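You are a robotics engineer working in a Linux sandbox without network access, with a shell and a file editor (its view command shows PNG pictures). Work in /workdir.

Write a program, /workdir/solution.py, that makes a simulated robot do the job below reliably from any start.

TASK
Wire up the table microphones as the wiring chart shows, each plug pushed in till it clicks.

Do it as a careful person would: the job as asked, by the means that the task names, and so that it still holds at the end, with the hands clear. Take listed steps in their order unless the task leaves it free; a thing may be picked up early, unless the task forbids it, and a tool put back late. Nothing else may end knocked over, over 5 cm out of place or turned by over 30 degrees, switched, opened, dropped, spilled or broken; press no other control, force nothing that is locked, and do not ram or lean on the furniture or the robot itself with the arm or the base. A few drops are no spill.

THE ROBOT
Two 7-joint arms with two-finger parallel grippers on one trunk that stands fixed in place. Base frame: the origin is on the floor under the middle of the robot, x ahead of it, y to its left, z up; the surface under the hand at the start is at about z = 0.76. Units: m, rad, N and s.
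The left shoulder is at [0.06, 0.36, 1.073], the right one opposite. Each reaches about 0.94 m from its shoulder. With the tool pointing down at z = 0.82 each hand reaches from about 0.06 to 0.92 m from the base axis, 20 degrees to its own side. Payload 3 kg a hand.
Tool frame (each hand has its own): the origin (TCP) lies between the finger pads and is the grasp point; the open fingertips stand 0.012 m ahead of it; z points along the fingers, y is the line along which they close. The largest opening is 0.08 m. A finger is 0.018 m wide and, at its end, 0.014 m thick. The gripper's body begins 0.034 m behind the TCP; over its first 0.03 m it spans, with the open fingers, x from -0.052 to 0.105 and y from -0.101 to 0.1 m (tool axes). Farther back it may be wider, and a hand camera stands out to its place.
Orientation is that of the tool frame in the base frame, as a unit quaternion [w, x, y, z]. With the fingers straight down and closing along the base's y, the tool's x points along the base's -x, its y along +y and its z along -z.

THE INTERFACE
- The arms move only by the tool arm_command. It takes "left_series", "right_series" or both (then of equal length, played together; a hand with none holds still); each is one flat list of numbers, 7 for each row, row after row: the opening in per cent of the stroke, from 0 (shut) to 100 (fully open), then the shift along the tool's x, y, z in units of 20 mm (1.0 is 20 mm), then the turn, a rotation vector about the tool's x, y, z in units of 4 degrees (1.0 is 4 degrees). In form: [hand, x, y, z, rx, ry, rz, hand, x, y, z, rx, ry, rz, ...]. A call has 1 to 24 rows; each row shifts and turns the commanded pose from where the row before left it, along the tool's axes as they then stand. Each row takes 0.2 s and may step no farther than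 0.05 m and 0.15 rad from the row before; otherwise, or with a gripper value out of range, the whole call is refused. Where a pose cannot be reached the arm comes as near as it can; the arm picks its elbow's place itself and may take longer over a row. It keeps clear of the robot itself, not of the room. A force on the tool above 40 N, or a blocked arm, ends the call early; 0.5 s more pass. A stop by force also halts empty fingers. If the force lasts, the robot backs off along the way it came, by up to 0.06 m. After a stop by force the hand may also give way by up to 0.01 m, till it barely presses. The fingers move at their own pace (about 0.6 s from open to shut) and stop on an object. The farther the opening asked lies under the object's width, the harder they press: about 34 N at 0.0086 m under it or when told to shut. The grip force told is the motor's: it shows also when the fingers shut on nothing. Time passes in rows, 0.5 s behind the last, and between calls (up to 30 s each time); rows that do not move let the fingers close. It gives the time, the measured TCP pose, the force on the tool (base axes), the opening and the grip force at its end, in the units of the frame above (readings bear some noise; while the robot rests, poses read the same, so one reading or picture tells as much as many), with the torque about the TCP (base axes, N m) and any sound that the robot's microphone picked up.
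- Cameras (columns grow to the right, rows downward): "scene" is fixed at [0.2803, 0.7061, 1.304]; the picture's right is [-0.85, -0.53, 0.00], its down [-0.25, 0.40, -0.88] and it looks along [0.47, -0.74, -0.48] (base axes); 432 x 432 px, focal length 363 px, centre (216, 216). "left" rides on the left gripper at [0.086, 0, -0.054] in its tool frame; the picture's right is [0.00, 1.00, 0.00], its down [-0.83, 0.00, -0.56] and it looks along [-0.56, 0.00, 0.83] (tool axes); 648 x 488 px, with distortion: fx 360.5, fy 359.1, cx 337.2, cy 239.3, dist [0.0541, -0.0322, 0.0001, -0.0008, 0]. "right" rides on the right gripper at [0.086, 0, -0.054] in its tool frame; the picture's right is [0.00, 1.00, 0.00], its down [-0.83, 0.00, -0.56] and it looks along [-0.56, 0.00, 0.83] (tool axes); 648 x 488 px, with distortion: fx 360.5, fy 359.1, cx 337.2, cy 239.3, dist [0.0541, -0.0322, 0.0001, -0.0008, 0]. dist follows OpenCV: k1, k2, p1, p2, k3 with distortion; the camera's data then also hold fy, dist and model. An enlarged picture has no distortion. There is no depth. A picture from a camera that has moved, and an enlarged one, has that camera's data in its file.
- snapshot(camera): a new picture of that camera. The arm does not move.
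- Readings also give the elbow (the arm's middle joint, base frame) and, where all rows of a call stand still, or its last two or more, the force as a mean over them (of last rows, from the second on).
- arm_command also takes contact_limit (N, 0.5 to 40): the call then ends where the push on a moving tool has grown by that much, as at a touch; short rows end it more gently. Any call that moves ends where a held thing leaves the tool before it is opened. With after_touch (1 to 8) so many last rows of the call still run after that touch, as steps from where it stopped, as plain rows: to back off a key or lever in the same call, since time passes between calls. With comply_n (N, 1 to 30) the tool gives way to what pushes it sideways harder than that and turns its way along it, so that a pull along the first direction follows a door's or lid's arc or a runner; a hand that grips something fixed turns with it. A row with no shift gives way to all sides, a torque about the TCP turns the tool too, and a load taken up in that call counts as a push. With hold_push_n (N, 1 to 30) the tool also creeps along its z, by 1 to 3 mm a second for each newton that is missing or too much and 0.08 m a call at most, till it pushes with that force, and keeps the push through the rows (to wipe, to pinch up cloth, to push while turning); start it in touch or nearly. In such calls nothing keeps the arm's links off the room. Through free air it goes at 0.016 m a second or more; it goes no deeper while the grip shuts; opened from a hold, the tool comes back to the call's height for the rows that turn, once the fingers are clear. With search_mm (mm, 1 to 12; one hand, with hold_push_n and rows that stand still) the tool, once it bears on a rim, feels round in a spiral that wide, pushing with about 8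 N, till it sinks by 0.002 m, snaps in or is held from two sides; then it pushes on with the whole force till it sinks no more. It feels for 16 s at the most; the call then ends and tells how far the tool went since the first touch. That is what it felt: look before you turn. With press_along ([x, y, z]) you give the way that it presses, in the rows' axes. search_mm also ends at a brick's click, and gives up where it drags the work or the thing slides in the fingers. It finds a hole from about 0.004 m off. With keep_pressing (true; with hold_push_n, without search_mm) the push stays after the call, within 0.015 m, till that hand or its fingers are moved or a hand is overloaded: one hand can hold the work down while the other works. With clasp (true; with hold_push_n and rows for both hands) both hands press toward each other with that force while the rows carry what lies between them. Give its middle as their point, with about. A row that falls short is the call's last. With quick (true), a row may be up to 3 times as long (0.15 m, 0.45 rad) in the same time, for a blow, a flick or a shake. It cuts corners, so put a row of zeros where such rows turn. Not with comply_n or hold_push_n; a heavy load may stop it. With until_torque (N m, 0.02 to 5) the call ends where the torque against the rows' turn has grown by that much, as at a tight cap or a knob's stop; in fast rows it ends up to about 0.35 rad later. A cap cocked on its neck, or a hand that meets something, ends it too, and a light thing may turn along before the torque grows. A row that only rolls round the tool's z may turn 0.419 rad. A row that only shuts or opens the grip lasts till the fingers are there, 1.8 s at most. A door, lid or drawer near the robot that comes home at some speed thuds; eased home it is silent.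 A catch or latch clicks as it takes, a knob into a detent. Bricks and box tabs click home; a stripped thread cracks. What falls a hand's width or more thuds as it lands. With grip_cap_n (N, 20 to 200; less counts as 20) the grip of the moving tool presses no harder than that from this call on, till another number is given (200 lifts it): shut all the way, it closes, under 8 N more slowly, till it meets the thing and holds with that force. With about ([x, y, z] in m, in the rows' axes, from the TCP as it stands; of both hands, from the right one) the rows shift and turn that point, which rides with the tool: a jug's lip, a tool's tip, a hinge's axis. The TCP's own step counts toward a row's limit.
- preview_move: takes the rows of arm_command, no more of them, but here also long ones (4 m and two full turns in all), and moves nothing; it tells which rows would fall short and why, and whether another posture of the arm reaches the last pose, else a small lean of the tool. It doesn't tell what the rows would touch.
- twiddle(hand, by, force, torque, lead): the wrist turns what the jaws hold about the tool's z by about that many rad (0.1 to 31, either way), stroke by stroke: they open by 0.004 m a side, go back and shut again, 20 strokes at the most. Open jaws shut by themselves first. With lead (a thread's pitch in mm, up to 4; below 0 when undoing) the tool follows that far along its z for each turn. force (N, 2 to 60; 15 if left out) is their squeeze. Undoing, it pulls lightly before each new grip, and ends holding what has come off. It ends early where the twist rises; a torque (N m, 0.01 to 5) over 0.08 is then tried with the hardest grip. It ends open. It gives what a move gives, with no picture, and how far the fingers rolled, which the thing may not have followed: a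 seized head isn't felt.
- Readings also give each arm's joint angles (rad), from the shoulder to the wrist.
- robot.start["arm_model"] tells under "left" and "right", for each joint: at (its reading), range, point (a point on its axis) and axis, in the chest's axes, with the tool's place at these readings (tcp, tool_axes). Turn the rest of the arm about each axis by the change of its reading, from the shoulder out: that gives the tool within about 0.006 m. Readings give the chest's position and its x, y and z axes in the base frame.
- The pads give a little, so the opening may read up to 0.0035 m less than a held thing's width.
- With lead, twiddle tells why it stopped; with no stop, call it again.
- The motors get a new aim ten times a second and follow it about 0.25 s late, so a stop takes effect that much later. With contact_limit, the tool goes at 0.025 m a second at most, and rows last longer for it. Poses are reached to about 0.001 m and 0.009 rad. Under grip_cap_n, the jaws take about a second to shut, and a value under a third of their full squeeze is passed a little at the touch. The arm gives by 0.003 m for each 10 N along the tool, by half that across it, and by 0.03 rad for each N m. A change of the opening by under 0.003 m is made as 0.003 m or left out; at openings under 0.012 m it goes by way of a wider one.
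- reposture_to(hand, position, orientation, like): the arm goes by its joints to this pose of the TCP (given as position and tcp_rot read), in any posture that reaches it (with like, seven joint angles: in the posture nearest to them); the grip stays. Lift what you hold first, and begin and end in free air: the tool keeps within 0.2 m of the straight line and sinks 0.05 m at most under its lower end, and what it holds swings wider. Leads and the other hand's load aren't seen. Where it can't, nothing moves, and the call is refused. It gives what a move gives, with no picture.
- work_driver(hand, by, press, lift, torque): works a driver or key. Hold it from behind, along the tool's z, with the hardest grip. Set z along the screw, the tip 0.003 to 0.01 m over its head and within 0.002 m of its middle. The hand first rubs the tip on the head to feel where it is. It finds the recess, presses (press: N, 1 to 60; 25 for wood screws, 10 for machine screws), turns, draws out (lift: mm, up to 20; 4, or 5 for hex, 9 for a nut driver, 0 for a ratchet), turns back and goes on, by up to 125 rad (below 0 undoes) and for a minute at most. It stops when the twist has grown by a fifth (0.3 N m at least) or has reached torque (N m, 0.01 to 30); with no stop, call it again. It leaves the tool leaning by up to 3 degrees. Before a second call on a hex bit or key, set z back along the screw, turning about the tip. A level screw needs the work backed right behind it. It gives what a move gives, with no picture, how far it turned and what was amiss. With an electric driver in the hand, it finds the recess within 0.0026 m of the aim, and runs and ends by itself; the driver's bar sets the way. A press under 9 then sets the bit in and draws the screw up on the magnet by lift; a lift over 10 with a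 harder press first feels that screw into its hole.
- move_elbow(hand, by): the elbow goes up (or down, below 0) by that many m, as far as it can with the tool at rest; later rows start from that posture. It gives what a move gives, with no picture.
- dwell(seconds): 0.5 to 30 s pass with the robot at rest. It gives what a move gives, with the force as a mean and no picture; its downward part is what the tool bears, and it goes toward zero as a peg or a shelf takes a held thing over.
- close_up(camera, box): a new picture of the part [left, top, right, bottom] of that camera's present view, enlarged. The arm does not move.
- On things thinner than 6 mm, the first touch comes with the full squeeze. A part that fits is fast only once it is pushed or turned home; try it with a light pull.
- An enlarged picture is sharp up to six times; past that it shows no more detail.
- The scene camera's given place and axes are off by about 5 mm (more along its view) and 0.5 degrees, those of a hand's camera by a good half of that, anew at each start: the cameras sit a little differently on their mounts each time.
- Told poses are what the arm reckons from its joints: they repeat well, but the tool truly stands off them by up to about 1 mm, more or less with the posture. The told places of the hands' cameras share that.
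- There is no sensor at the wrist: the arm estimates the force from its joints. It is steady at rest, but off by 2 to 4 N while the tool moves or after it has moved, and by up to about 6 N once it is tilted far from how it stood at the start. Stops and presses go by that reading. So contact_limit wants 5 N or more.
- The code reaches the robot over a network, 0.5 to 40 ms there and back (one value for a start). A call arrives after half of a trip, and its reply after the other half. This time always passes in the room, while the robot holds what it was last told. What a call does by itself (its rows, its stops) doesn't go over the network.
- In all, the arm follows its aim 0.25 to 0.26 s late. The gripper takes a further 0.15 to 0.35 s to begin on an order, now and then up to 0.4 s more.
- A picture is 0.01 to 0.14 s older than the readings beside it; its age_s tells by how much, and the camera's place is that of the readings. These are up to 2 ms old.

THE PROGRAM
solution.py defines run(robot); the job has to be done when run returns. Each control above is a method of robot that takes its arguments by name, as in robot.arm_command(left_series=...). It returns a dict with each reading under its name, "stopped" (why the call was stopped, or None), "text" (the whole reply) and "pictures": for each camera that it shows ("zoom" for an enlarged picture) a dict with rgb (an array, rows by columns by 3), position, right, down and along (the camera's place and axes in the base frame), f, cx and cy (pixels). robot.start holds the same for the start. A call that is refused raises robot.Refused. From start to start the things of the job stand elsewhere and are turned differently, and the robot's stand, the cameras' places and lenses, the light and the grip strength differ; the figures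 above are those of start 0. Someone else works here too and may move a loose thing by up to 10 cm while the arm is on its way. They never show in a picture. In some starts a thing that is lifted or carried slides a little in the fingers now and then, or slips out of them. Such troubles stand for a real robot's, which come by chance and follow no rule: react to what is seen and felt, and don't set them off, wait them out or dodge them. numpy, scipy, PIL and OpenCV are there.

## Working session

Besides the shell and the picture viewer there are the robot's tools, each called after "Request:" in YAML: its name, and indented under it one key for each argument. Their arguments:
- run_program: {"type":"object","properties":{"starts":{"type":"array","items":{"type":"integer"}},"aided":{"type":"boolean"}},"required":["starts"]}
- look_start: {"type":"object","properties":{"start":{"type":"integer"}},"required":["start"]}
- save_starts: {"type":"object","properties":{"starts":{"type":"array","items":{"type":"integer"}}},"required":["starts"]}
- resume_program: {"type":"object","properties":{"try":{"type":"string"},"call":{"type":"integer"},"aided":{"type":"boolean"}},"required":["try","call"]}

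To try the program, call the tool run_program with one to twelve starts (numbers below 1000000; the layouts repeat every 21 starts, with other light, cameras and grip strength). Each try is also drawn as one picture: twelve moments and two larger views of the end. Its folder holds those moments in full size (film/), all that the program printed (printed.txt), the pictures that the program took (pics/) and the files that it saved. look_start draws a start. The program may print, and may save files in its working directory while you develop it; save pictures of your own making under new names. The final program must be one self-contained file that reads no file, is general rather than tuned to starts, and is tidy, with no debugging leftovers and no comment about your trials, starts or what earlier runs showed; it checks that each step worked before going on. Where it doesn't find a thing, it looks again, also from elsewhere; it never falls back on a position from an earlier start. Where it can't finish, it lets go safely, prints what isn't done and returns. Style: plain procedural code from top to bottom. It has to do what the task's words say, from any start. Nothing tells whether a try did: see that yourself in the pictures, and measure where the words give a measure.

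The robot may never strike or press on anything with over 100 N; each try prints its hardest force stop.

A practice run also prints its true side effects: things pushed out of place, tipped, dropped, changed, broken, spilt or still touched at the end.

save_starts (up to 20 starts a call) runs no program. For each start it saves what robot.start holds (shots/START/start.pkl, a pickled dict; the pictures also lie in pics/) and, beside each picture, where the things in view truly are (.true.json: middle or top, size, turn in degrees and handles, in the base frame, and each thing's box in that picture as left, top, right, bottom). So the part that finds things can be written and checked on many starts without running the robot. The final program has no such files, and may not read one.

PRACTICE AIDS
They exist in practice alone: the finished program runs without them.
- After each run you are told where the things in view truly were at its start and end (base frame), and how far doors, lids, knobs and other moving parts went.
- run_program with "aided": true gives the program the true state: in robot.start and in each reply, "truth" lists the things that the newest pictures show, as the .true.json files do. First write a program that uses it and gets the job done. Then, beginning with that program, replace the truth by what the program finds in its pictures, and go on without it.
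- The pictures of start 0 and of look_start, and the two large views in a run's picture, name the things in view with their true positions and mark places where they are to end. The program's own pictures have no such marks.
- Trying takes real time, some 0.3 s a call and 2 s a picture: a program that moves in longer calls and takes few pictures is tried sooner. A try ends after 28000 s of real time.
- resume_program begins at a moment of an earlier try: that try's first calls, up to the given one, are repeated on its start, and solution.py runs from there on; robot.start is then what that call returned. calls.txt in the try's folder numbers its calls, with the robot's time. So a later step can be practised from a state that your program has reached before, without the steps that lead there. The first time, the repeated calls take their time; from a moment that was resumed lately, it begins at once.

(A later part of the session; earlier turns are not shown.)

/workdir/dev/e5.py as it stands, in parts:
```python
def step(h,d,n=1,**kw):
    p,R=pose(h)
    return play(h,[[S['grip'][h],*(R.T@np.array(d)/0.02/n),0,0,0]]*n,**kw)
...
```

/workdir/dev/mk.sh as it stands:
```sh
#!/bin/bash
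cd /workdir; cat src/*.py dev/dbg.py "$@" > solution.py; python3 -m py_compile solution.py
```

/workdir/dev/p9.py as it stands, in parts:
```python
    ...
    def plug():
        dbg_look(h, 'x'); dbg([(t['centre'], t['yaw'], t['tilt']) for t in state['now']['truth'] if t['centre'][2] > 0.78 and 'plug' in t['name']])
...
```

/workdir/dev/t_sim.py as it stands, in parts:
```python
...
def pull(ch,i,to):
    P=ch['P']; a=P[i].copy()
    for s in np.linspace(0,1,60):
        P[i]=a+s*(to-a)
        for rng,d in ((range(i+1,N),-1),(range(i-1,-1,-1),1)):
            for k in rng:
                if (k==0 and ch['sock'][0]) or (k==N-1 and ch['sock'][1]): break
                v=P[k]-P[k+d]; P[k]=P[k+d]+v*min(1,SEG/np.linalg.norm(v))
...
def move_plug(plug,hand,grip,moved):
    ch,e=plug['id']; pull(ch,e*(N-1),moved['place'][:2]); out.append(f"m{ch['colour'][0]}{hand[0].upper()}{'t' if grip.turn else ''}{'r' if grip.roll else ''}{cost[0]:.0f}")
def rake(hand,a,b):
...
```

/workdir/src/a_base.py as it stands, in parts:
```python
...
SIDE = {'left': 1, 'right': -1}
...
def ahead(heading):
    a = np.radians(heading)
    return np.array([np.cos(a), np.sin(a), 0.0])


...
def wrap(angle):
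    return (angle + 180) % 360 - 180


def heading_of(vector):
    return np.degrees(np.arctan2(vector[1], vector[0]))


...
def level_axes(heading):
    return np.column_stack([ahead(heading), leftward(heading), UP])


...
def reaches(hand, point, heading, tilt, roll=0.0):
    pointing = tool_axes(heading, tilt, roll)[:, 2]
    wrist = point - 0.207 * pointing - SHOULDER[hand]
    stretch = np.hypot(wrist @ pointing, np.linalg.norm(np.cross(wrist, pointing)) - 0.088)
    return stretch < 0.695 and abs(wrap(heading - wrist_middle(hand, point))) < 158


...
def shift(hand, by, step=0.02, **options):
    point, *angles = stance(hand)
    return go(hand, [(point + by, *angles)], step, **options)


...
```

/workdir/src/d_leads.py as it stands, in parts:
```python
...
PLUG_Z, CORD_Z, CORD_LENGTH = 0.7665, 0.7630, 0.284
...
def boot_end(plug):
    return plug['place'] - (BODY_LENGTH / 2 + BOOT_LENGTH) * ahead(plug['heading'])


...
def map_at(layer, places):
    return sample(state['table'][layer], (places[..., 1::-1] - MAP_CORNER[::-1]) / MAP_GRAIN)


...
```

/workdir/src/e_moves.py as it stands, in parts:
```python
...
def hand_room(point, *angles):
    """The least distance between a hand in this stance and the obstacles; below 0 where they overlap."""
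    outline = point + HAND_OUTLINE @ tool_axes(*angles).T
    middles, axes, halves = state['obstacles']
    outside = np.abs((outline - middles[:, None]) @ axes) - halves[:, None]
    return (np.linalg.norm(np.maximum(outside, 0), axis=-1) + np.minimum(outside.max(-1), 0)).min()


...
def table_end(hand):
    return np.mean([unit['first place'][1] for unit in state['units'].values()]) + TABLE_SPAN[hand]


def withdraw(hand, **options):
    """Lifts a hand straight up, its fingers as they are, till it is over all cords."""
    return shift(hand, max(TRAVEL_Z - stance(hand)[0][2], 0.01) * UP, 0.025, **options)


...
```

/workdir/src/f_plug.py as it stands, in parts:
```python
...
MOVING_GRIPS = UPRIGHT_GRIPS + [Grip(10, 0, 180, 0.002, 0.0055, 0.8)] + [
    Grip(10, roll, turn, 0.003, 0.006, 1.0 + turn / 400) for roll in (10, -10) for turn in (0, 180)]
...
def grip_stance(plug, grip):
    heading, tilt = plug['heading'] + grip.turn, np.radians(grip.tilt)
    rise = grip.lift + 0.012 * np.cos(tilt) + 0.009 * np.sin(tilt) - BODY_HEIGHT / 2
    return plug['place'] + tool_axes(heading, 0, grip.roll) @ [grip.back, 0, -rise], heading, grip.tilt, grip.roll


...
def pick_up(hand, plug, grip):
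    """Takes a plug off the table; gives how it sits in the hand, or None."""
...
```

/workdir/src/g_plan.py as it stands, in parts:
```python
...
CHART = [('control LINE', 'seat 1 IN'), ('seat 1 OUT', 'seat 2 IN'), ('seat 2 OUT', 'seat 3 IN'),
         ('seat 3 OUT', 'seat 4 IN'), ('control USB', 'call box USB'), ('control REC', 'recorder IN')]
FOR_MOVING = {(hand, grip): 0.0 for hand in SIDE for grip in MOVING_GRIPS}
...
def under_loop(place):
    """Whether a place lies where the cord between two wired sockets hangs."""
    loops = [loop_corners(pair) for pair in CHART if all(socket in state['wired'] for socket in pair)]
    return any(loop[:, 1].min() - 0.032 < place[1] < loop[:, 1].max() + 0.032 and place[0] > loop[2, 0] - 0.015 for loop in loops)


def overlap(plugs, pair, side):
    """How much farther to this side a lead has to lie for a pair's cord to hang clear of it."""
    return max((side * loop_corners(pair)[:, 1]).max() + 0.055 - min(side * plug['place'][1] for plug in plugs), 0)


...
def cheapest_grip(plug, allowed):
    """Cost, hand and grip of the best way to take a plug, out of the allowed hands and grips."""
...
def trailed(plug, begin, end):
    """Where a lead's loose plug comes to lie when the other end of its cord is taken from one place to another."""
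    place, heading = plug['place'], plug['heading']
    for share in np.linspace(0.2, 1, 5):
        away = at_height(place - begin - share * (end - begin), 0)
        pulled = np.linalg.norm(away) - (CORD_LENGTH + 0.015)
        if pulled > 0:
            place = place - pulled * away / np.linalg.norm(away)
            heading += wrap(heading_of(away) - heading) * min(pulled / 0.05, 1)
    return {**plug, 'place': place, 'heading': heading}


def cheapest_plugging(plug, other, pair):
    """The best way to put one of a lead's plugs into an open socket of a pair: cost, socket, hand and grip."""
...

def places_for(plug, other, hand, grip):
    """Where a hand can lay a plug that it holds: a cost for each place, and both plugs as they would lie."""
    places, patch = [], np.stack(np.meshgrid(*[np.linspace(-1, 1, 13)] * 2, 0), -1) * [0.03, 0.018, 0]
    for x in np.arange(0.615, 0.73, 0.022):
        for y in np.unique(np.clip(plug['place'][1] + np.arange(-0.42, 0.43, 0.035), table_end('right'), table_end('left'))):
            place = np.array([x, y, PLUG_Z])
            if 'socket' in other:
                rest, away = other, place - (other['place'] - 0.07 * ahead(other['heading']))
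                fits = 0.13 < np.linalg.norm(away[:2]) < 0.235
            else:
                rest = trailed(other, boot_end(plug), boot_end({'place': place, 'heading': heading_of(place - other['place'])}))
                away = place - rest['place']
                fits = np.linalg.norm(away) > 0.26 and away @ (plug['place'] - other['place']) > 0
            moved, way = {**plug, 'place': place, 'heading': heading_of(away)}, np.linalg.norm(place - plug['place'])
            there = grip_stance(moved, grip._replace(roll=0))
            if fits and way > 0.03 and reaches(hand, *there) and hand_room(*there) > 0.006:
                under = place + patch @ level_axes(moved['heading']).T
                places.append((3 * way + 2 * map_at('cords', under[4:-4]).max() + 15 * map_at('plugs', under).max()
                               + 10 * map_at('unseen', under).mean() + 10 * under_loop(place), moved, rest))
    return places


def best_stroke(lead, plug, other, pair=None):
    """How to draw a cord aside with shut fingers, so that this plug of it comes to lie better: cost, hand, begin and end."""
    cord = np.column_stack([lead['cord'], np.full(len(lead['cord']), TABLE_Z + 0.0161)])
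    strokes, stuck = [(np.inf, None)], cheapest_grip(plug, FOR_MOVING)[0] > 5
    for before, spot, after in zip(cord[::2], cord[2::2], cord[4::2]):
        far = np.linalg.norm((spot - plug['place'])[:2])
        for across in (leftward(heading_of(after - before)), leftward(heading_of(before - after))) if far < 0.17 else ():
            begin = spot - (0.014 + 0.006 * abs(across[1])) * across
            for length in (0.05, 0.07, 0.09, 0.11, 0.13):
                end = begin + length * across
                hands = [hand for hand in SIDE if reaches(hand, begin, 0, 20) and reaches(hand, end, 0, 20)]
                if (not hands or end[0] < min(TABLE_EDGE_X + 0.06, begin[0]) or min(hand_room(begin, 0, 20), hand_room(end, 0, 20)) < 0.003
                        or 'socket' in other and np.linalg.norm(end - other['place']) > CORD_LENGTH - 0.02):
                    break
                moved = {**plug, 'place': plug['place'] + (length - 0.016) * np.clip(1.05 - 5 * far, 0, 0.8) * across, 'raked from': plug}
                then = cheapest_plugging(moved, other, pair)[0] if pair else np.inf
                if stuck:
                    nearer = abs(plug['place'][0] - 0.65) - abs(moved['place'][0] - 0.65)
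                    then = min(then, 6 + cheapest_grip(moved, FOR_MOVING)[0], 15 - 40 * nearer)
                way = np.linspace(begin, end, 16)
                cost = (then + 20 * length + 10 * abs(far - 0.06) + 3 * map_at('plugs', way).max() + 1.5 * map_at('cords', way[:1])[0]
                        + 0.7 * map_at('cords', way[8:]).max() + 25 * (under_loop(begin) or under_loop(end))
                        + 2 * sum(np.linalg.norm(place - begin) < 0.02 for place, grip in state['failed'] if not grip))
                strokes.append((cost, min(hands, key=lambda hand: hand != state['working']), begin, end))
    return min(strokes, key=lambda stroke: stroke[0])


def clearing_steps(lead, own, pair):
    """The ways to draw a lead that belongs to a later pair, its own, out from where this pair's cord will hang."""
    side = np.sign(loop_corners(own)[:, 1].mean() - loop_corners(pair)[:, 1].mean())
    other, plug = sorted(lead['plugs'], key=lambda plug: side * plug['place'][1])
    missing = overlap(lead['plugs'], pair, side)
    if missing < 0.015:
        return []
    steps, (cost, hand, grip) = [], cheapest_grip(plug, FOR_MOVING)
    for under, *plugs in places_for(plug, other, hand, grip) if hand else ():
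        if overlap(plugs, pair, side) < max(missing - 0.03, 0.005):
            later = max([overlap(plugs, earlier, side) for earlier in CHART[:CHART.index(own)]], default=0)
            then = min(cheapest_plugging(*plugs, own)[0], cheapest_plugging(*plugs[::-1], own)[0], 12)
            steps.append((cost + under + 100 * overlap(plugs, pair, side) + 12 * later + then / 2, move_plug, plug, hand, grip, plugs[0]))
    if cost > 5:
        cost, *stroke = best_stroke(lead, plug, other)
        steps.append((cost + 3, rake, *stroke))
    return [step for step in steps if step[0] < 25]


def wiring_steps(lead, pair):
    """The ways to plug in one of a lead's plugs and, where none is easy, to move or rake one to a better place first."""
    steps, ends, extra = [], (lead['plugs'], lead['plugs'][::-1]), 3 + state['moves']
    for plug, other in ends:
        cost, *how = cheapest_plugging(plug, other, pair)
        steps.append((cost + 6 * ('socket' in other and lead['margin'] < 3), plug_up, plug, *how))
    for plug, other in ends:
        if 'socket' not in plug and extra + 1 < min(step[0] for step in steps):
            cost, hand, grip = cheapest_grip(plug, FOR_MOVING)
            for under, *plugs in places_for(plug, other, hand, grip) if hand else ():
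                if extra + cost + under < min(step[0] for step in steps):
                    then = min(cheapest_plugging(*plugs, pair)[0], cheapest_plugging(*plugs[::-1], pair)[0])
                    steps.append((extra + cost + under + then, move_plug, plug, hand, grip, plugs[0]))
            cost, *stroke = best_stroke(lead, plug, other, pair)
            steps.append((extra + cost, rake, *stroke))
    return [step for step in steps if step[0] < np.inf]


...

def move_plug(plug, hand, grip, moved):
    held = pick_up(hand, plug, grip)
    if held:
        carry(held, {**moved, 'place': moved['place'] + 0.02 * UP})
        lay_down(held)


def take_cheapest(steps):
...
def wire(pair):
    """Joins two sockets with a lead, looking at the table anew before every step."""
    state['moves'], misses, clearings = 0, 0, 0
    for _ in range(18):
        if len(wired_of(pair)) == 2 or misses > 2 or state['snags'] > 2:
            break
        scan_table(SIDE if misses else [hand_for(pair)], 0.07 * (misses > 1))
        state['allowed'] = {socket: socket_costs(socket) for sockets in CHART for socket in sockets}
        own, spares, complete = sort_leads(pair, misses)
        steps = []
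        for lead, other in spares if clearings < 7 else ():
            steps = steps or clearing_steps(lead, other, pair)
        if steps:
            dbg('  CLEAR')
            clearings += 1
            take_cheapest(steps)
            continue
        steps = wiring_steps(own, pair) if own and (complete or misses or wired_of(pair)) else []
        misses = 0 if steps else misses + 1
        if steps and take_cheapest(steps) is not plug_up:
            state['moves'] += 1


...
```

View /workdir/v/b.png

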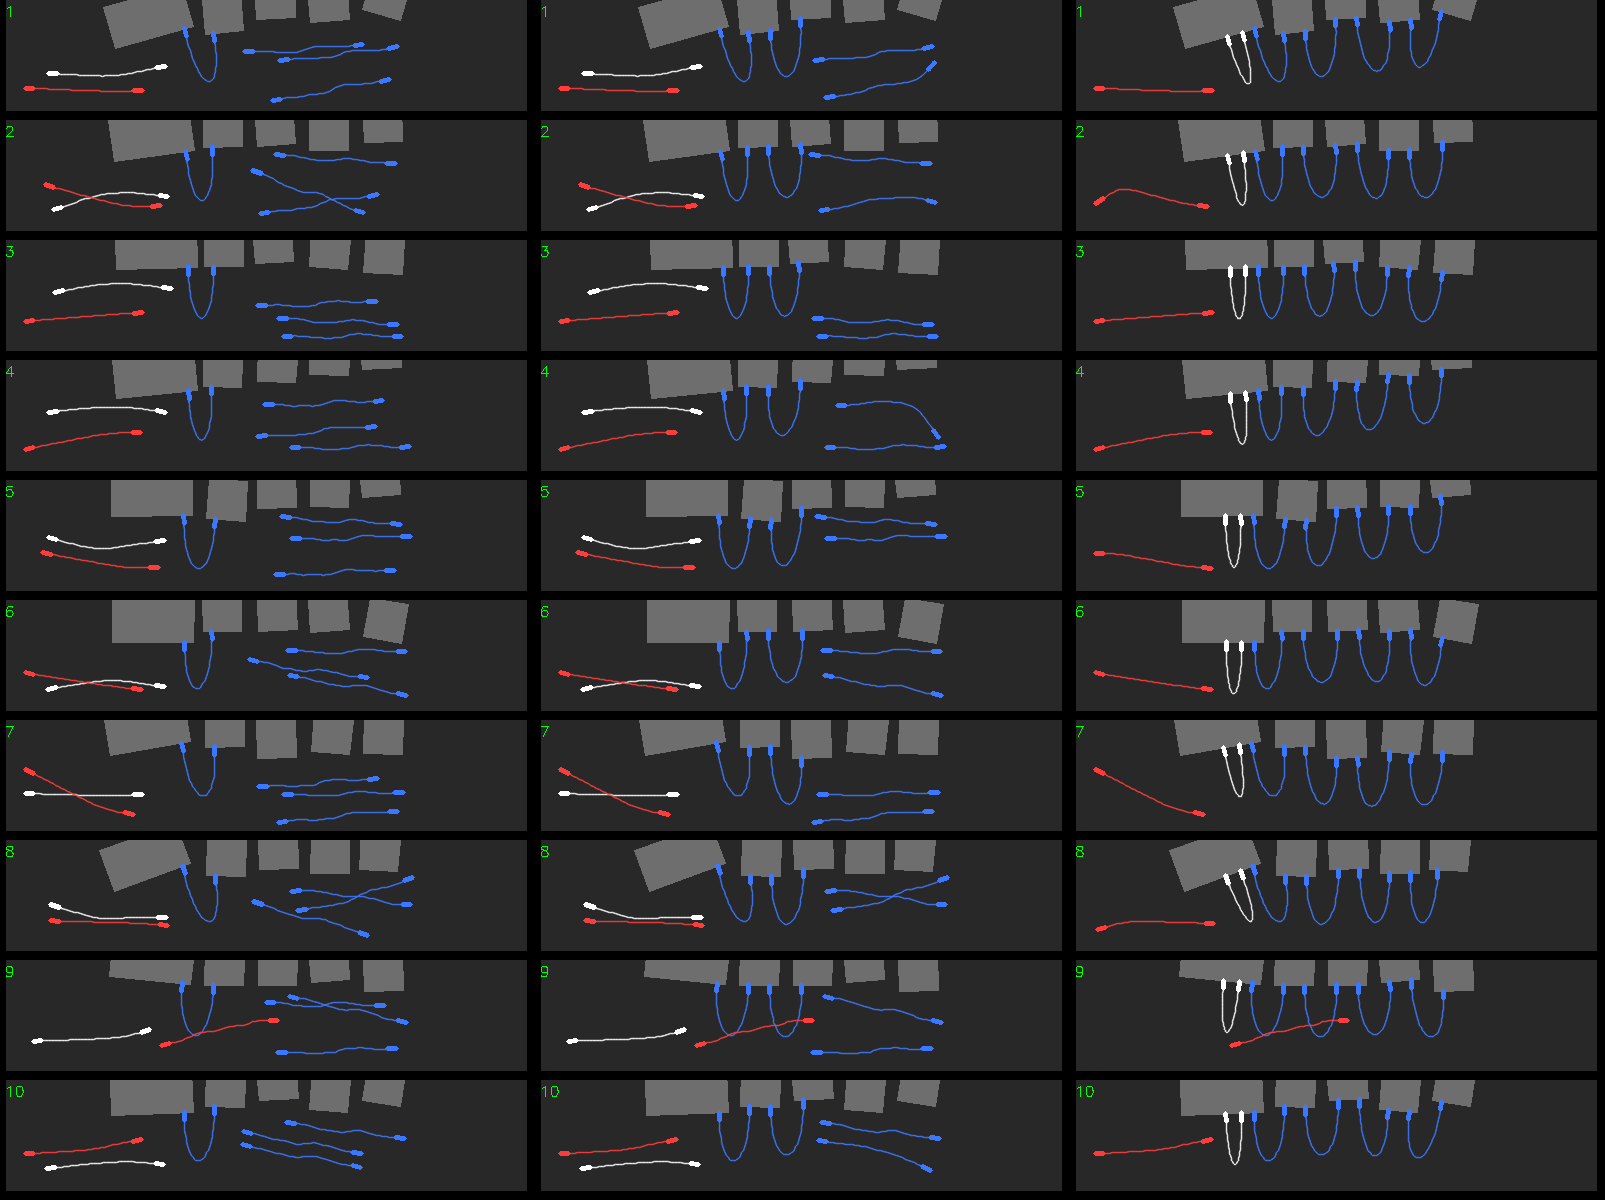

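```bash
cd /workdir && python3 - <<'E'
def sub(f, a, b):
    s=open(f).read(); assert s.count(a)==1, (f,a,s.count(a))
    open(f,'w').write(s.replace(a,b))
G='src/g_plan.py'
sub(G,'''            place = place - pulled * away / np.linalg.norm(away)
            heading += wrap(heading_of(away) - heading) * min(pulled / 0.05, 1)
''','''            turn = wrap(heading_of(away) - heading)
            place, heading = place - pulled * ahead(heading + 0.6 * turn), heading + turn * min(pulled / 0.08, 1)
''')
s=open(G).read()
a=s.index('def places_for'); b=s.index('def best_stroke')
s=s[:a]+'''def lying_at(place, plug, other):
    """Both plugs of a lead as they would lie with this one laid at a place; None if the cord does not suit that."""
    if 'socket' in other:
        away = place - (other['place'] - 0.07 * ahead(other['heading']))
        fits = 0.13 < np.linalg.norm(away[:2]) < 0.235
    else:
        begin, end = boot_end(plug), boot_end({'place': place, 'heading': heading_of(place - other['place'])})
        outward = plug['place'] - other['place']
        other = trailed(other, np.minimum(begin, [end[0], 9, 9]), end)
        away = place - other['place']
        fits = np.linalg.norm(away) > 0.26 and away @ outward > 0
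    return ({**plug, 'place': place, 'heading': heading_of(away)}, other) if fits else None


def moves_for(plug, other):
    """The ways to lay a plug somewhere else: cost, hand, grip, and both plugs as they would lie."""
    moves, patch = [], np.stack(np.meshgrid(*[np.linspace(-1, 1, 13)] * 2, 0), -1) * [0.03, 0.018, 0]
    grips = [cheapest_grip(plug, {(hand, grip): 0.0 for grip in MOVING_GRIPS}) for hand in SIDE]
    for x in np.arange(0.615, 0.73, 0.022):
        for y in np.unique(np.clip(plug['place'][1] + np.arange(-0.525, 0.53, 0.035), table_end('right'), table_end('left'))):
            place = np.array([x, y, PLUG_Z])
            plugs, way = lying_at(place, plug, other), np.linalg.norm(place - plug['place'])
            for cost, hand, grip in sorted(grips, key=lambda option: option[0]) if plugs and way > 0.03 else ():
                there = grip and grip_stance(plugs[0], grip._replace(roll=0))
                if there and reaches(hand, *there) and hand_room(*there) > 0.006:
                    under = place + patch @ level_axes(plugs[0]['heading']).T
                    moves.append((cost + 3 * way + 2 * map_at('cords', under[4:-4]).max() + 15 * map_at('plugs', under).max()
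                                  + 10 * map_at('unseen', under).mean() + 10 * under_loop(place), hand, grip, plugs))
                    break
    return moves


def ease_of(plugs, pair):
    return min(cheapest_plugging(*plugs, pair)[0], cheapest_plugging(*plugs[::-1], pair)[0])


'''+s[b:]
open(G,'w').write(s)
sub(G,'''    steps, (cost, hand, grip) = [], cheapest_grip(plug, FOR_MOVING)
    for under, *plugs in places_for(plug, other, hand, grip) if hand else ():
        if overlap(plugs, pair, side) < max(missing - 0.03, 0.005):
            later = max([overlap(plugs, earlier, side) for earlier in CHART[:CHART.index(own)]], default=0)
            then = min(cheapest_plugging(*plugs, own)[0], cheapest_plugging(*plugs[::-1], own)[0], 12)
            steps.append((cost + under + 100 * overlap(plugs, pair, side) + 12 * later + then / 2, move_plug, plug, hand, grip, plugs[0]))
    if cost > 5:
''','''    steps = []
    for cost, hand, grip, plugs in moves_for(plug, other):
        if overlap(plugs, pair, side) < max(missing - 0.03, 0.005):
            later = max([overlap(plugs, earlier, side) for earlier in CHART[:CHART.index(own)]], default=0)
            cost += 100 * overlap(plugs, pair, side) + 25 * later + 0.6 * min(ease_of(plugs, own), 12)
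            steps.append((cost, move_plug, plug, hand, grip, plugs[0]))
    if cheapest_grip(plug, FOR_MOVING)[0] > 5:
''')
sub(G,'''        steps.append((cost + 3, rake, *stroke))
    return [step for step in steps if step[0] < 25]''','''        steps.append((cost + 6, rake, *stroke))
    return [step for step in steps if step[0] < 32]''')
sub(G,'''            cost, hand, grip = cheapest_grip(plug, FOR_MOVING)
            for under, *plugs in places_for(plug, other, hand, grip) if hand else ():
                if extra + cost + under < min(step[0] for step in steps):
                    then = min(cheapest_plugging(*plugs, pair)[0], cheapest_plugging(*plugs[::-1], pair)[0])
                    steps.append((extra + cost + under + then, move_plug, plug, hand, grip, plugs[0]))
''','''            for cost, hand, grip, plugs in moves_for(plug, other):
                if extra + cost < min(step[0] for step in steps):
                    steps.append((extra + cost + ease_of(plugs, pair), move_plug, plug, hand, grip, plugs[0]))
''')
sub(G,'''def move_plug(plug, hand, grip, moved):
    held = pick_up(hand, plug, grip)
    if held:
''','''def move_plug(plug, hand, grip, moved):
    """Lays a plug somewhere else, drawing its cord away from the units first."""
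    held = pick_up(hand, plug, grip)
    if held:
        if moved['place'][0] < plug['place'][0] - 0.03:
            shift(hand, (moved['place'] - plug['place']) * [1, 0, 0])
''')
sub('dev/t_sim.py',"pull(ch,e*(N-1),moved['place'][:2]);","pull(ch,e*(N-1),np.minimum(plug['place'][:2],[moved['place'][0],9])); pull(ch,e*(N-1),moved['place'][:2]);")
E
(python3 dev/t_sim.py 1,2,3,4,5,6,7,8,9,10 v/b.png > /tmp/o1 2>&1 &) ; python3 dev/t_sim.py 11,12,13,14,15,16,17,18,19; sleep 15; cat /tmp/o1
```

```text
11 12 mrL3 mwLr5 mbRr6 [L2] [L0] | mbR0 [R2] [R0] | mbRt2 [R0] [R0] | [R1] [R0] | mrL2 [L4] [L0] | [L4] [L0] | 5
12 12 mrL3 mwL3 kb11 mbLr7 kb7 [L1] [L0] | mbRr1 mbRr5 [R4] kb8 [R1] | mbR1 [R1] [R0] | [R2] [R0] | [L4] [L1] | [L3] [L0] | 8
13 12 mrL5 mwL3 kb11 kb13 [L7] [R2] | kb14 mbR2 [R1] [R0] | mbR0 [R1] [R0] | [R0] [R0] | mrL2 [L3] [L0] | [L3] [L0] | 3
14 12 mrLt4 mwL3 mbLr9 [L3] [L6] | [R1] [R0] | mbR1 mbR4 [R0] [R0] | mbRt5 [R0] kb5 [R0] | [L4] mwLt4 [L1] | [L3] [L0] | 7
15 12 mrL5 mwLt7 mbL5 [L2] [L0] | mbRt1 [R1] [R0] | mbR1 [R1] [R1] | [R1] [R0] | mrL3 [L5] [L1] | [L4] [L0] | 5
16 12 mrLr6 mwLr10 mbLr7 [L5] [L1] | kb10 [R5] [R2] | mbRr2 [R1] [R0] | mbRr4 [R0] mbRt5 [R0] | kw8 [L4] [L1] | [L3] [L0] | 8
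17 12 mrL5 mwL2 kb11 kb9 [L3] mbLt8 [L1] | [R1] [R0] | mbRtr2 [R1] [R0] | kb5 [R2] [R0] | [L3] [L0] | [L3] [L0] | 4
18 12 mrL3 mwLt3 [L9] kb6 [L3] | mbR1 mbRtr8 mbRr6 [R0] [R0] | [R1] [R1] | [R1] [R0] | [L3] [L0] | [L3] [L0] | 5
19 12 mrL3 mwLt3 kb11 mbL7 [L2] [L0] | mbR1 [R1] [R0] | mbR1 mbRtr6 [R2] [R0] | mbR5 [R2] [R0] | [L3] [L0] | [L3] [L0] | 8
1 12 mrL3 mwLtr10 kb11 [L8] kb5 [L0] | mbR0 mbRr5 mbR6 [R6] [R1] | mbR1 [R0] [R0] | [R0] [R0] | kw7 [L6] [L0] | [L3] [L0] | 8
2 12 mrL3 mwLt3 kb12 mbLr8 [L3] [R2] | mbR0 mbR4 [R1] [R1] | mbR0 mbRtr7 [R1] [R0] | mbR4 [R2] [R0] | mrL2 [L3] [L0] | [L4] [L0] | 7
3 12 mrL4 mwLtr5 [L4] [L1] | mbR3 [R1] [R0] | mbR1 [R0] [R0] | [R1] [R0] | kw9 [L4] [L1] | [L3] [L0] | 4
4 12 mrLr4 mwLt8 mbLr13 kb8 [L3] [L1] | mbRr2 [R1] [R0] | [R1] [R0] | mbR3 [R1] [R0] | kw20 kw9 [L5] [L0] | [L3] [L0] | 6
5 12 mrL4 mwLt8 kb12 mbRtr10 kb7 [L1] [L0] | [R1] [R0] | mbR1 mbRr6 [R3] [R1] | mbR4 [R1] [R0] | kw8 [L5] [L0] | [L3] [L0] | 7
6 12 mrL4 kw13 mwL6 mbRtr8 mbL8 [L3] [L2] | mbRr5 [R0] [R1] | mbR1 mbRr7 kb6 [R2] [R1] | [R1] [R0] | [L4] [L1] | [L3] [L0] | 7
7 12 mrL3 mwL4 kb10 mbL9 [R4] [R1] | mbRr5 [R4] [R6] | mbR1 [R0] [R0] | [R0] [R0] | [L4] [L0] | [L3] [L0] | 4
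8 12 mrL5 mwLt6 kb11 kb12 [L6] [R2] | [R1] [R0] | mbRtr2 mbRr5 [R7] mbRr5 mbRt6 [R0] | mbRtr5 [R0] [R0] | [L4] [L1] | [L3] [L0] | 7
9 12 mrLt4 mwLt4 [L1] [L0] | kb10 mbR5 [R2] [R0] | mbRr3 [R1] [R0] | [R1] [R0] | mwL9 [L2] [L0] | [L3] [L0] | 4
10 12 mrL7 mwL3 kb10 [L5] mbRtr8 [R1] | mbR0 [R0] [R0] | mbRr2 [R1] [R0] | mbR4 [R1] [R0] | [L4] [L1] | kr7 [L3] [L0] | 6
```

```bash
cd /workdir && dev/mk.sh
```

```text
(no output)
```

Request:
run_program:
  starts: [87,94,99,90,80,70]

```text
start 87: the program ran to its end; ended at 891 s after 715 calls; force stops 1, the hardest at 40 N; side effects: none; picture: runs/046_start87/film.png
truly, at the start (base frame, m): red audio lead middle [0.662, 0.104, 0.763]; red audio plug middle [0.657, 0.269, 0.766], turned 2.0 degrees; red audio plug middle [0.666, -0.061, 0.766], turned -178.0 degrees; white usb lead middle [0.739, 0.126, 0.763]; white usb plug middle [0.75, 0.288, 0.766], turned -4.0 degrees; white usb plug middle [0.728, -0.036, 0.766], turned 176.0 degrees; blue network lead middle [0.686, 0.173, 0.763]; blue network plug middle [0.685, 0.337, 0.766], turned 0.0 degrees; blue network plug middle [0.686, 0.008, 0.766], turned -180.0 degrees; blue network lead middle [0.591, -0.42, 0.763]; blue network plug middle [0.591, -0.255, 0.766], turned 0.0 degrees; blue network plug middle [0.591, -0.584, 0.766], turned 180.0 degrees; blue network lead middle [0.636, -0.406, 0.763]; blue network plug middle [0.645, -0.242, 0.766], turned -3.0 degrees; blue network plug middle [0.626, -0.57, 0.766], turned 177.0 degrees; blue network lead middle [0.689, -0.344, 0.763]
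truly, at the end (base frame, m): red audio lead middle [0.696, 0.184, 0.803]; red audio plug middle [0.784, 0.169, 0.84], turned -88.0 degrees; red audio plug middle [0.784, 0.221, 0.784], turned -88.0 degrees; white usb lead middle [0.697, 0.094, 0.804]; white usb plug middle [0.784, 0.081, 0.84], turned -90.0 degrees; white usb plug middle [0.782, 0.126, 0.784], turned -87.0 degrees; blue network lead middle [0.702, 0.022, 0.772]; blue network plug middle [0.786, 0.042, 0.784], turned -91.0 degrees; blue network plug middle [0.79, -0.033, 0.784], turned -90.0 degrees; blue network lead middle [0.693, -0.444, 0.773]; blue network plug middle [0.787, -0.408, 0.784], turned -97.0 degrees; blue network plug middle [0.773, -0.508, 0.784], turned -92.0 degrees; blue network lead middle [0.71, -0.287, 0.773]; blue network plug middle [0.804, -0.248, 0.784], turned -90.0 degrees; blue network plug middle [0.792, -0.346, 0.784], turned -92.0 degrees; blue network lead middle [0.707, -0.141, 0.773]
All leads are plugged in.

start 94: the program crashed; ended at 134 s after 94 calls; force stops 0; side effects: none; picture: runs/046_start94/film.png
truly, at the start (base frame, m): red audio lead middle [0.703, 0.222, 0.763]; red audio plug middle [0.668, 0.383, 0.766], turned 12.0 degrees; red audio plug middle [0.737, 0.06, 0.766], turned -168.0 degrees; white usb lead middle [0.63, 0.2, 0.763]; white usb plug middle [0.631, 0.363, 0.766], turned -1.0 degrees; white usb plug middle [0.628, 0.038, 0.766], turned 179.0 degrees; blue network lead middle [0.729, 0.028, 0.763]; blue network plug middle [0.694, 0.189, 0.766], turned 12.0 degrees; blue network plug middle [0.764, -0.133, 0.766], turned -168.0 degrees; blue network lead middle [0.651, -0.243, 0.763]; blue network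 plug middle [0.681, -0.082, 0.766], turned -11.0 degrees; blue network plug middle [0.621, -0.405, 0.766], turned 169.0 degrees; blue network lead middle [0.692, -0.246, 0.763]; blue network plug middle [0.722, -0.084, 0.766], turned -11.0 degrees; blue network plug middle [0.662, -0.407, 0.766], turned 169.0 degrees; blue network lead middle [0.728, -0.378, 0.763]
truly, at the end (base frame, m): red audio lead middle [0.668, 0.411, 0.763]; red audio plug middle [0.641, 0.574, 0.767], turned 9.0 degrees; red audio plug middle [0.697, 0.249, 0.766], turned -170.0 degrees; white usb lead middle [0.621, 0.343, 0.763]; white usb plug middle [0.615, 0.505, 0.766], turned 3.0 degrees; white usb plug middle [0.616, 0.18, 0.766], turned 176.0 degrees; blue network lead middle [0.699, 0.019, 0.763]; blue network plug middle [0.645, 0.174, 0.766], turned 10.0 degrees; blue network plug middle [0.764, -0.132, 0.766], turned -162.0 degrees; blue network lead middle [0.651, -0.243, 0.763]; blue network plug middle [0.681, -0.082, 0.766], turned -11.0 degrees; blue network plug middle [0.621, -0.405, 0.766], turned 169.0 degrees; blue network lead middle [0.692, -0.246, 0.763]; blue network plug middle [0.722, -0.084, 0.766], turned -11.0 degrees; blue network plug middle [0.662, -0.407, 0.766], turned 169.0 degrees; blue network lead middle [0.728, -0.378, 0.763]
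Traceback (most recent call last):
  File "solution.py", line 1457, in run
    wire(pair)
    ~~~~^^^^^^
  File "solution.py", line 1428, in wire
    scan_table(SIDE if misses else [hand_for(pair)], 0.07 * (misses > 1))
    ~~~~~~~~~~^^^^^^^^^^^^^^^^^^^^^^^^^^^^^^^^^^^^^^^^^^^^^^^^^^^^^^^^^^^
  File "solution.py", line 751, in scan_table
    dbg_keep(view, 'over')
    ~~~~~~~~^^^^^^^^^^^^^^
  File "solution.py", line 1486, in dbg_keep
    pickle.dump(v, open(f"v{DBG['n']:03d}_{tag}.pkl", 'wb'))
    ~~~~~~~~~~~^^^^^^^^^^^^^^^^^^^^^^^^^^^^^^^^^^^^^^^^^^^^^
_pickle.PicklingError: Can't pickle <class '<run_path>.Grip'>: import of module '<run_path>' failed

start 99: the program ran to its end; ended at 908 s after 738 calls; force stops 1, the hardest at 43 N; side effects: none; picture: runs/046_start99/film.png
truly, at the start (base frame, m): red audio lead middle [0.682, 0.146, 0.764]; red audio plug middle [0.67, 0.311, 0.767], turned 5.0 degrees; red audio plug middle [0.693, -0.018, 0.766], turned -176.0 degrees; white usb lead middle [0.719, 0.071, 0.764]; white usb plug middle [0.665, 0.222, 0.767], turned 26.0 degrees; white usb plug middle [0.762, -0.085, 0.766], turned -164.0 degrees; blue network lead middle [0.684, 0.266, 0.764]; blue network plug middle [0.689, 0.431, 0.766], turned -2.0 degrees; blue network plug middle [0.673, 0.102, 0.768], turned 173.0 degrees; blue network lead middle [0.581, -0.267, 0.764]; blue network plug middle [0.565, -0.105, 0.766], turned 8.0 degrees; blue network plug middle [0.547, -0.419, 0.766], turned 146.0 degrees; blue network lead middle [0.606, -0.346, 0.764]; blue network plug middle [0.665, -0.198, 0.766], turned -32.0 degrees; blue network plug middle [0.598, -0.508, 0.766], turned -176.0 degrees; blue network lead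 middle [0.689, -0.256, 0.763]
truly, at the end (base frame, m): red audio lead middle [0.684, 0.29, 0.804]; red audio plug middle [0.774, 0.281, 0.84], turned -84.0 degrees; red audio plug middle [0.768, 0.333, 0.784], turned -83.0 degrees; white usb lead middle [0.694, 0.2, 0.803]; white usb plug middle [0.782, 0.193, 0.84], turned -85.0 degrees; white usb plug middle [0.776, 0.238, 0.784], turned -82.0 degrees; blue network lead middle [0.696, 0.1, 0.773]; blue network plug middle [0.788, 0.154, 0.784], turned -85.0 degrees; blue network plug middle [0.781, 0.063, 0.784], turned -84.0 degrees; blue network lead middle [0.724, -0.36, 0.773]; blue network plug middle [0.802, -0.313, 0.784], turned -93.0 degrees; blue network plug middle [0.821, -0.408, 0.784], turned -86.0 degrees; blue network lead middle [0.712, -0.199, 0.773]; blue network plug middle [0.796, -0.157, 0.784], turned -94.0 degrees; blue network plug middle [0.803, -0.251, 0.784], turned -88.0 degrees; blue network lead middle [0.702, -0.047, 0.773]
All leads are plugged in.

start 90: the program crashed; ended at 1072 s after 863 calls; force stops 2, the hardest at 40 N; side effects: none; picture: runs/046_start90/film.png
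truly, at the start (base frame, m): red audio lead middle [0.62, 0.067, 0.763]; red audio plug middle [0.597, 0.231, 0.766], turned 7.0 degrees; red audio plug middle [0.644, -0.096, 0.766], turned -172.0 degrees; white usb lead middle [0.637, 0.179, 0.765]; white usb plug middle [0.666, 0.339, 0.767], turned -19.0 degrees; white usb plug middle [0.635, 0.018, 0.766], turned -177.0 degrees; blue network lead middle [0.644, 0.251, 0.763]; blue network plug middle [0.608, 0.411, 0.766], turned 9.0 degrees; blue network plug middle [0.68, 0.09, 0.766], turned -169.0 degrees; blue network lead middle [0.669, -0.216, 0.763]; blue network plug middle [0.696, -0.053, 0.766], turned -11.0 degrees; blue network plug middle [0.647, -0.379, 0.766], turned 174.0 degrees; blue network lead middle [0.622, -0.334, 0.763]; blue network plug middle [0.65, -0.172, 0.766], turned -10.0 degrees; blue network plug middle [0.595, -0.496, 0.766], turned 170.0 degrees; blue network lead middle [0.724, -0.331, 0.763]
truly, at the end (base frame, m): red audio lead middle [0.706, 0.122, 0.788]; red audio plug middle [0.726, 0.23, 0.771], turned 12.0 degrees; red audio plug middle [0.605, 0.16, 0.769], turned 42.0 degrees; white usb lead middle [0.606, 0.253, 0.769]; white usb plug middle [0.64, 0.383, 0.766], turned -23.0 degrees; white usb plug middle [0.702, 0.163, 0.769], turned -108.0 degrees; blue network lead middle [0.643, 0.16, 0.772]; blue network plug middle [0.697, 0.12, 0.769], turned -139.0 degrees; blue network plug middle [0.739, 0.155, 0.784], turned -91.0 degrees; blue network lead middle [0.693, -0.04, 0.773]; blue network plug middle [0.782, 0.008, 0.784], turned -89.0 degrees; blue network plug middle [0.779, -0.094, 0.784], turned -85.0 degrees; blue network lead middle [0.681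, -0.344, 0.773]; blue network plug middle [0.779, -0.313, 0.784], turned -89.0 degrees; blue network plug middle [0.756, -0.406, 0.784], turned -98.0 degrees; blue network lead middle [0.69, -0.199, 0.773]
Traceback (most recent call last):
  File "solution.py", line 1457, in run
    wire(pair)
    ~~~~^^^^^^
  File "solution.py", line 1428, in wire
    scan_table(SIDE if misses else [hand_for(pair)], 0.07 * (misses > 1))
    ~~~~~~~~~~^^^^^^^^^^^^^^^^^^^^^^^^^^^^^^^^^^^^^^^^^^^^^^^^^^^^^^^^^^^
  File "solution.py", line 751, in scan_table
    dbg_keep(view, 'over')
    ~~~~~~~~^^^^^^^^^^^^^^
  File "solution.py", line 1486, in dbg_keep
    pickle.dump(v, open(f"v{DBG['n']:03d}_{tag}.pkl", 'wb'))
    ~~~~~~~~~~~^^^^^^^^^^^^^^^^^^^^^^^^^^^^^^^^^^^^^^^^^^^^^
_pickle.PicklingError: Can't pickle <class '<run_path>.Grip'>: import of module '<run_path>' failed

start 80: the program crashed; ended at 101 s after 74 calls; force stops 0; side effects: none; picture: runs/046_start80/film.png
truly, at the start (base frame, m): red audio lead middle [0.582, 0.177, 0.764]; red audio plug middle [0.572, 0.339, 0.767], turned 10.0 degrees; red audio plug middle [0.578, 0.013, 0.766], turned -177.0 degrees; white usb lead middle [0.601, 0.295, 0.764]; white usb plug middle [0.61, 0.455, 0.766], turned -7.0 degrees; white usb plug middle [0.643, 0.146, 0.767], turned -147.0 degrees; blue network lead middle [0.718, 0.165, 0.763]; blue network plug middle [0.687, 0.326, 0.766], turned 11.0 degrees; blue network plug middle [0.749, 0.003, 0.766], turned -169.0 degrees; blue network lead middle [0.585, -0.268, 0.763]; blue network plug middle [0.577, -0.103, 0.766], turned 3.0 degrees; blue network plug middle [0.593, -0.432, 0.766], turned -177.0 degrees; blue network lead middle [0.66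, -0.185, 0.763]; blue network plug middle [0.651, -0.021, 0.766], turned 3.0 degrees; blue network plug middle [0.668, -0.35, 0.766], turned -177.0 degrees; blue network lead middle [0.721, -0.307, 0.763]
truly, at the end (base frame, m): red audio lead middle [0.675, 0.432, 0.763]; red audio plug middle [0.727, 0.587, 0.766], turned -15.0 degrees; red audio plug middle [0.611, 0.28, 0.766], turned 157.0 degrees; white usb lead middle [0.639, 0.484, 0.763]; white usb plug middle [0.637, 0.646, 0.766], turned 1.0 degrees; white usb plug middle [0.643, 0.322, 0.767], turned -177.0 degrees; blue network lead middle [0.718, 0.16, 0.763]; blue network plug middle [0.688, 0.322, 0.766], turned 9.0 degrees; blue network plug middle [0.75, -0.002, 0.766], turned -170.0 degrees; blue network lead middle [0.585, -0.268, 0.763]; blue network plug middle [0.577, -0.103, 0.766], turned 3.0 degrees; blue network plug middle [0.593, -0.432, 0.766], turned -177.0 degrees; blue network lead middle [0.66, -0.185, 0.763]; blue network plug middle [0.651, -0.021, 0.766], turned 3.0 degrees; blue network plug middle [0.668, -0.35, 0.766], turned -177.0 degrees; blue network lead middle [0.721, -0.307, 0.763]
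Traceback (most recent call last):
  File "solution.py", line 1457, in run
    wire(pair)
    ~~~~^^^^^^
  File "solution.py", line 1428, in wire
    scan_table(SIDE if misses else [hand_for(pair)], 0.07 * (misses > 1))
    ~~~~~~~~~~^^^^^^^^^^^^^^^^^^^^^^^^^^^^^^^^^^^^^^^^^^^^^^^^^^^^^^^^^^^
  File "solution.py", line 751, in scan_table
    dbg_keep(view, 'over')
    ~~~~~~~~^^^^^^^^^^^^^^
  File "solution.py", line 1486, in dbg_keep
    pickle.dump(v, open(f"v{DBG['n']:03d}_{tag}.pkl", 'wb'))
    ~~~~~~~~~~~^^^^^^^^^^^^^^^^^^^^^^^^^^^^^^^^^^^^^^^^^^^^^
_pickle.PicklingError: Can't pickle <class '<run_path>.Grip'>: import of module '<run_path>' failed

start 70: the program ran to its end; ended at 846 s after 660 calls; force stops 1, the hardest at 40 N; side effects: none; picture: runs/046_start70/film.png
truly, at the start (base frame, m): red audio lead middle [0.599, 0.041, 0.763]; red audio plug middle [0.589, 0.206, 0.766], turned 4.0 degrees; red audio plug middle [0.61, -0.123, 0.766], turned -176.0 degrees; white usb lead middle [0.656, 0.06, 0.763]; white usb plug middle [0.651, 0.222, 0.766], turned 2.0 degrees; white usb plug middle [0.66, -0.103, 0.766], turned -178.0 degrees; blue network lead middle [0.712, 0.038, 0.763]; blue network plug middle [0.69, 0.202, 0.766], turned 7.0 degrees; blue network plug middle [0.733, -0.125, 0.766], turned -173.0 degrees; blue network lead middle [0.591, -0.454, 0.763]; blue network plug middle [0.577, -0.29, 0.766], turned 5.0 degrees; blue network plug middle [0.605, -0.618, 0.766], turned -175.0 degrees; blue network lead middle [0.659, -0.47, 0.763]; blue network plug middle [0.657, -0.306, 0.766], turned 1.0 degrees; blue network plug middle [0.661, -0.635, 0.766], turned -179.0 degrees; blue network lead middle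 [0.691, -0.393, 0.763]
truly, at the end (base frame, m): red audio lead middle [0.687, 0.143, 0.802]; red audio plug middle [0.778, 0.138, 0.84], turned -80.0 degrees; red audio plug middle [0.769, 0.19, 0.784], turned -80.0 degrees; white usb lead middle [0.703, 0.053, 0.803]; white usb plug middle [0.79, 0.051, 0.84], turned -82.0 degrees; white usb plug middle [0.783, 0.095, 0.784], turned -79.0 degrees; blue network lead middle [0.709, -0.043, 0.773]; blue network plug middle [0.799, 0.012, 0.784], turned -81.0 degrees; blue network plug middle [0.796, -0.081, 0.784], turned -90.0 degrees; blue network lead middle [0.678, -0.348, 0.773]; blue network plug middle [0.757, -0.303, 0.784], turned -91.0 degrees; blue network plug middle [0.775, -0.4, 0.784], turned -92.0 degrees; blue network lead middle [0.684, -0.5, 0.774]; blue network plug middle [0.771, -0.462, 0.784], turned -97.0 degrees; blue network plug middle [0.772, -0.557, 0.785], turned -91.0 degrees; blue network lead middle [0.688, -0.179, 0.773]
All leads are plugged in.
```

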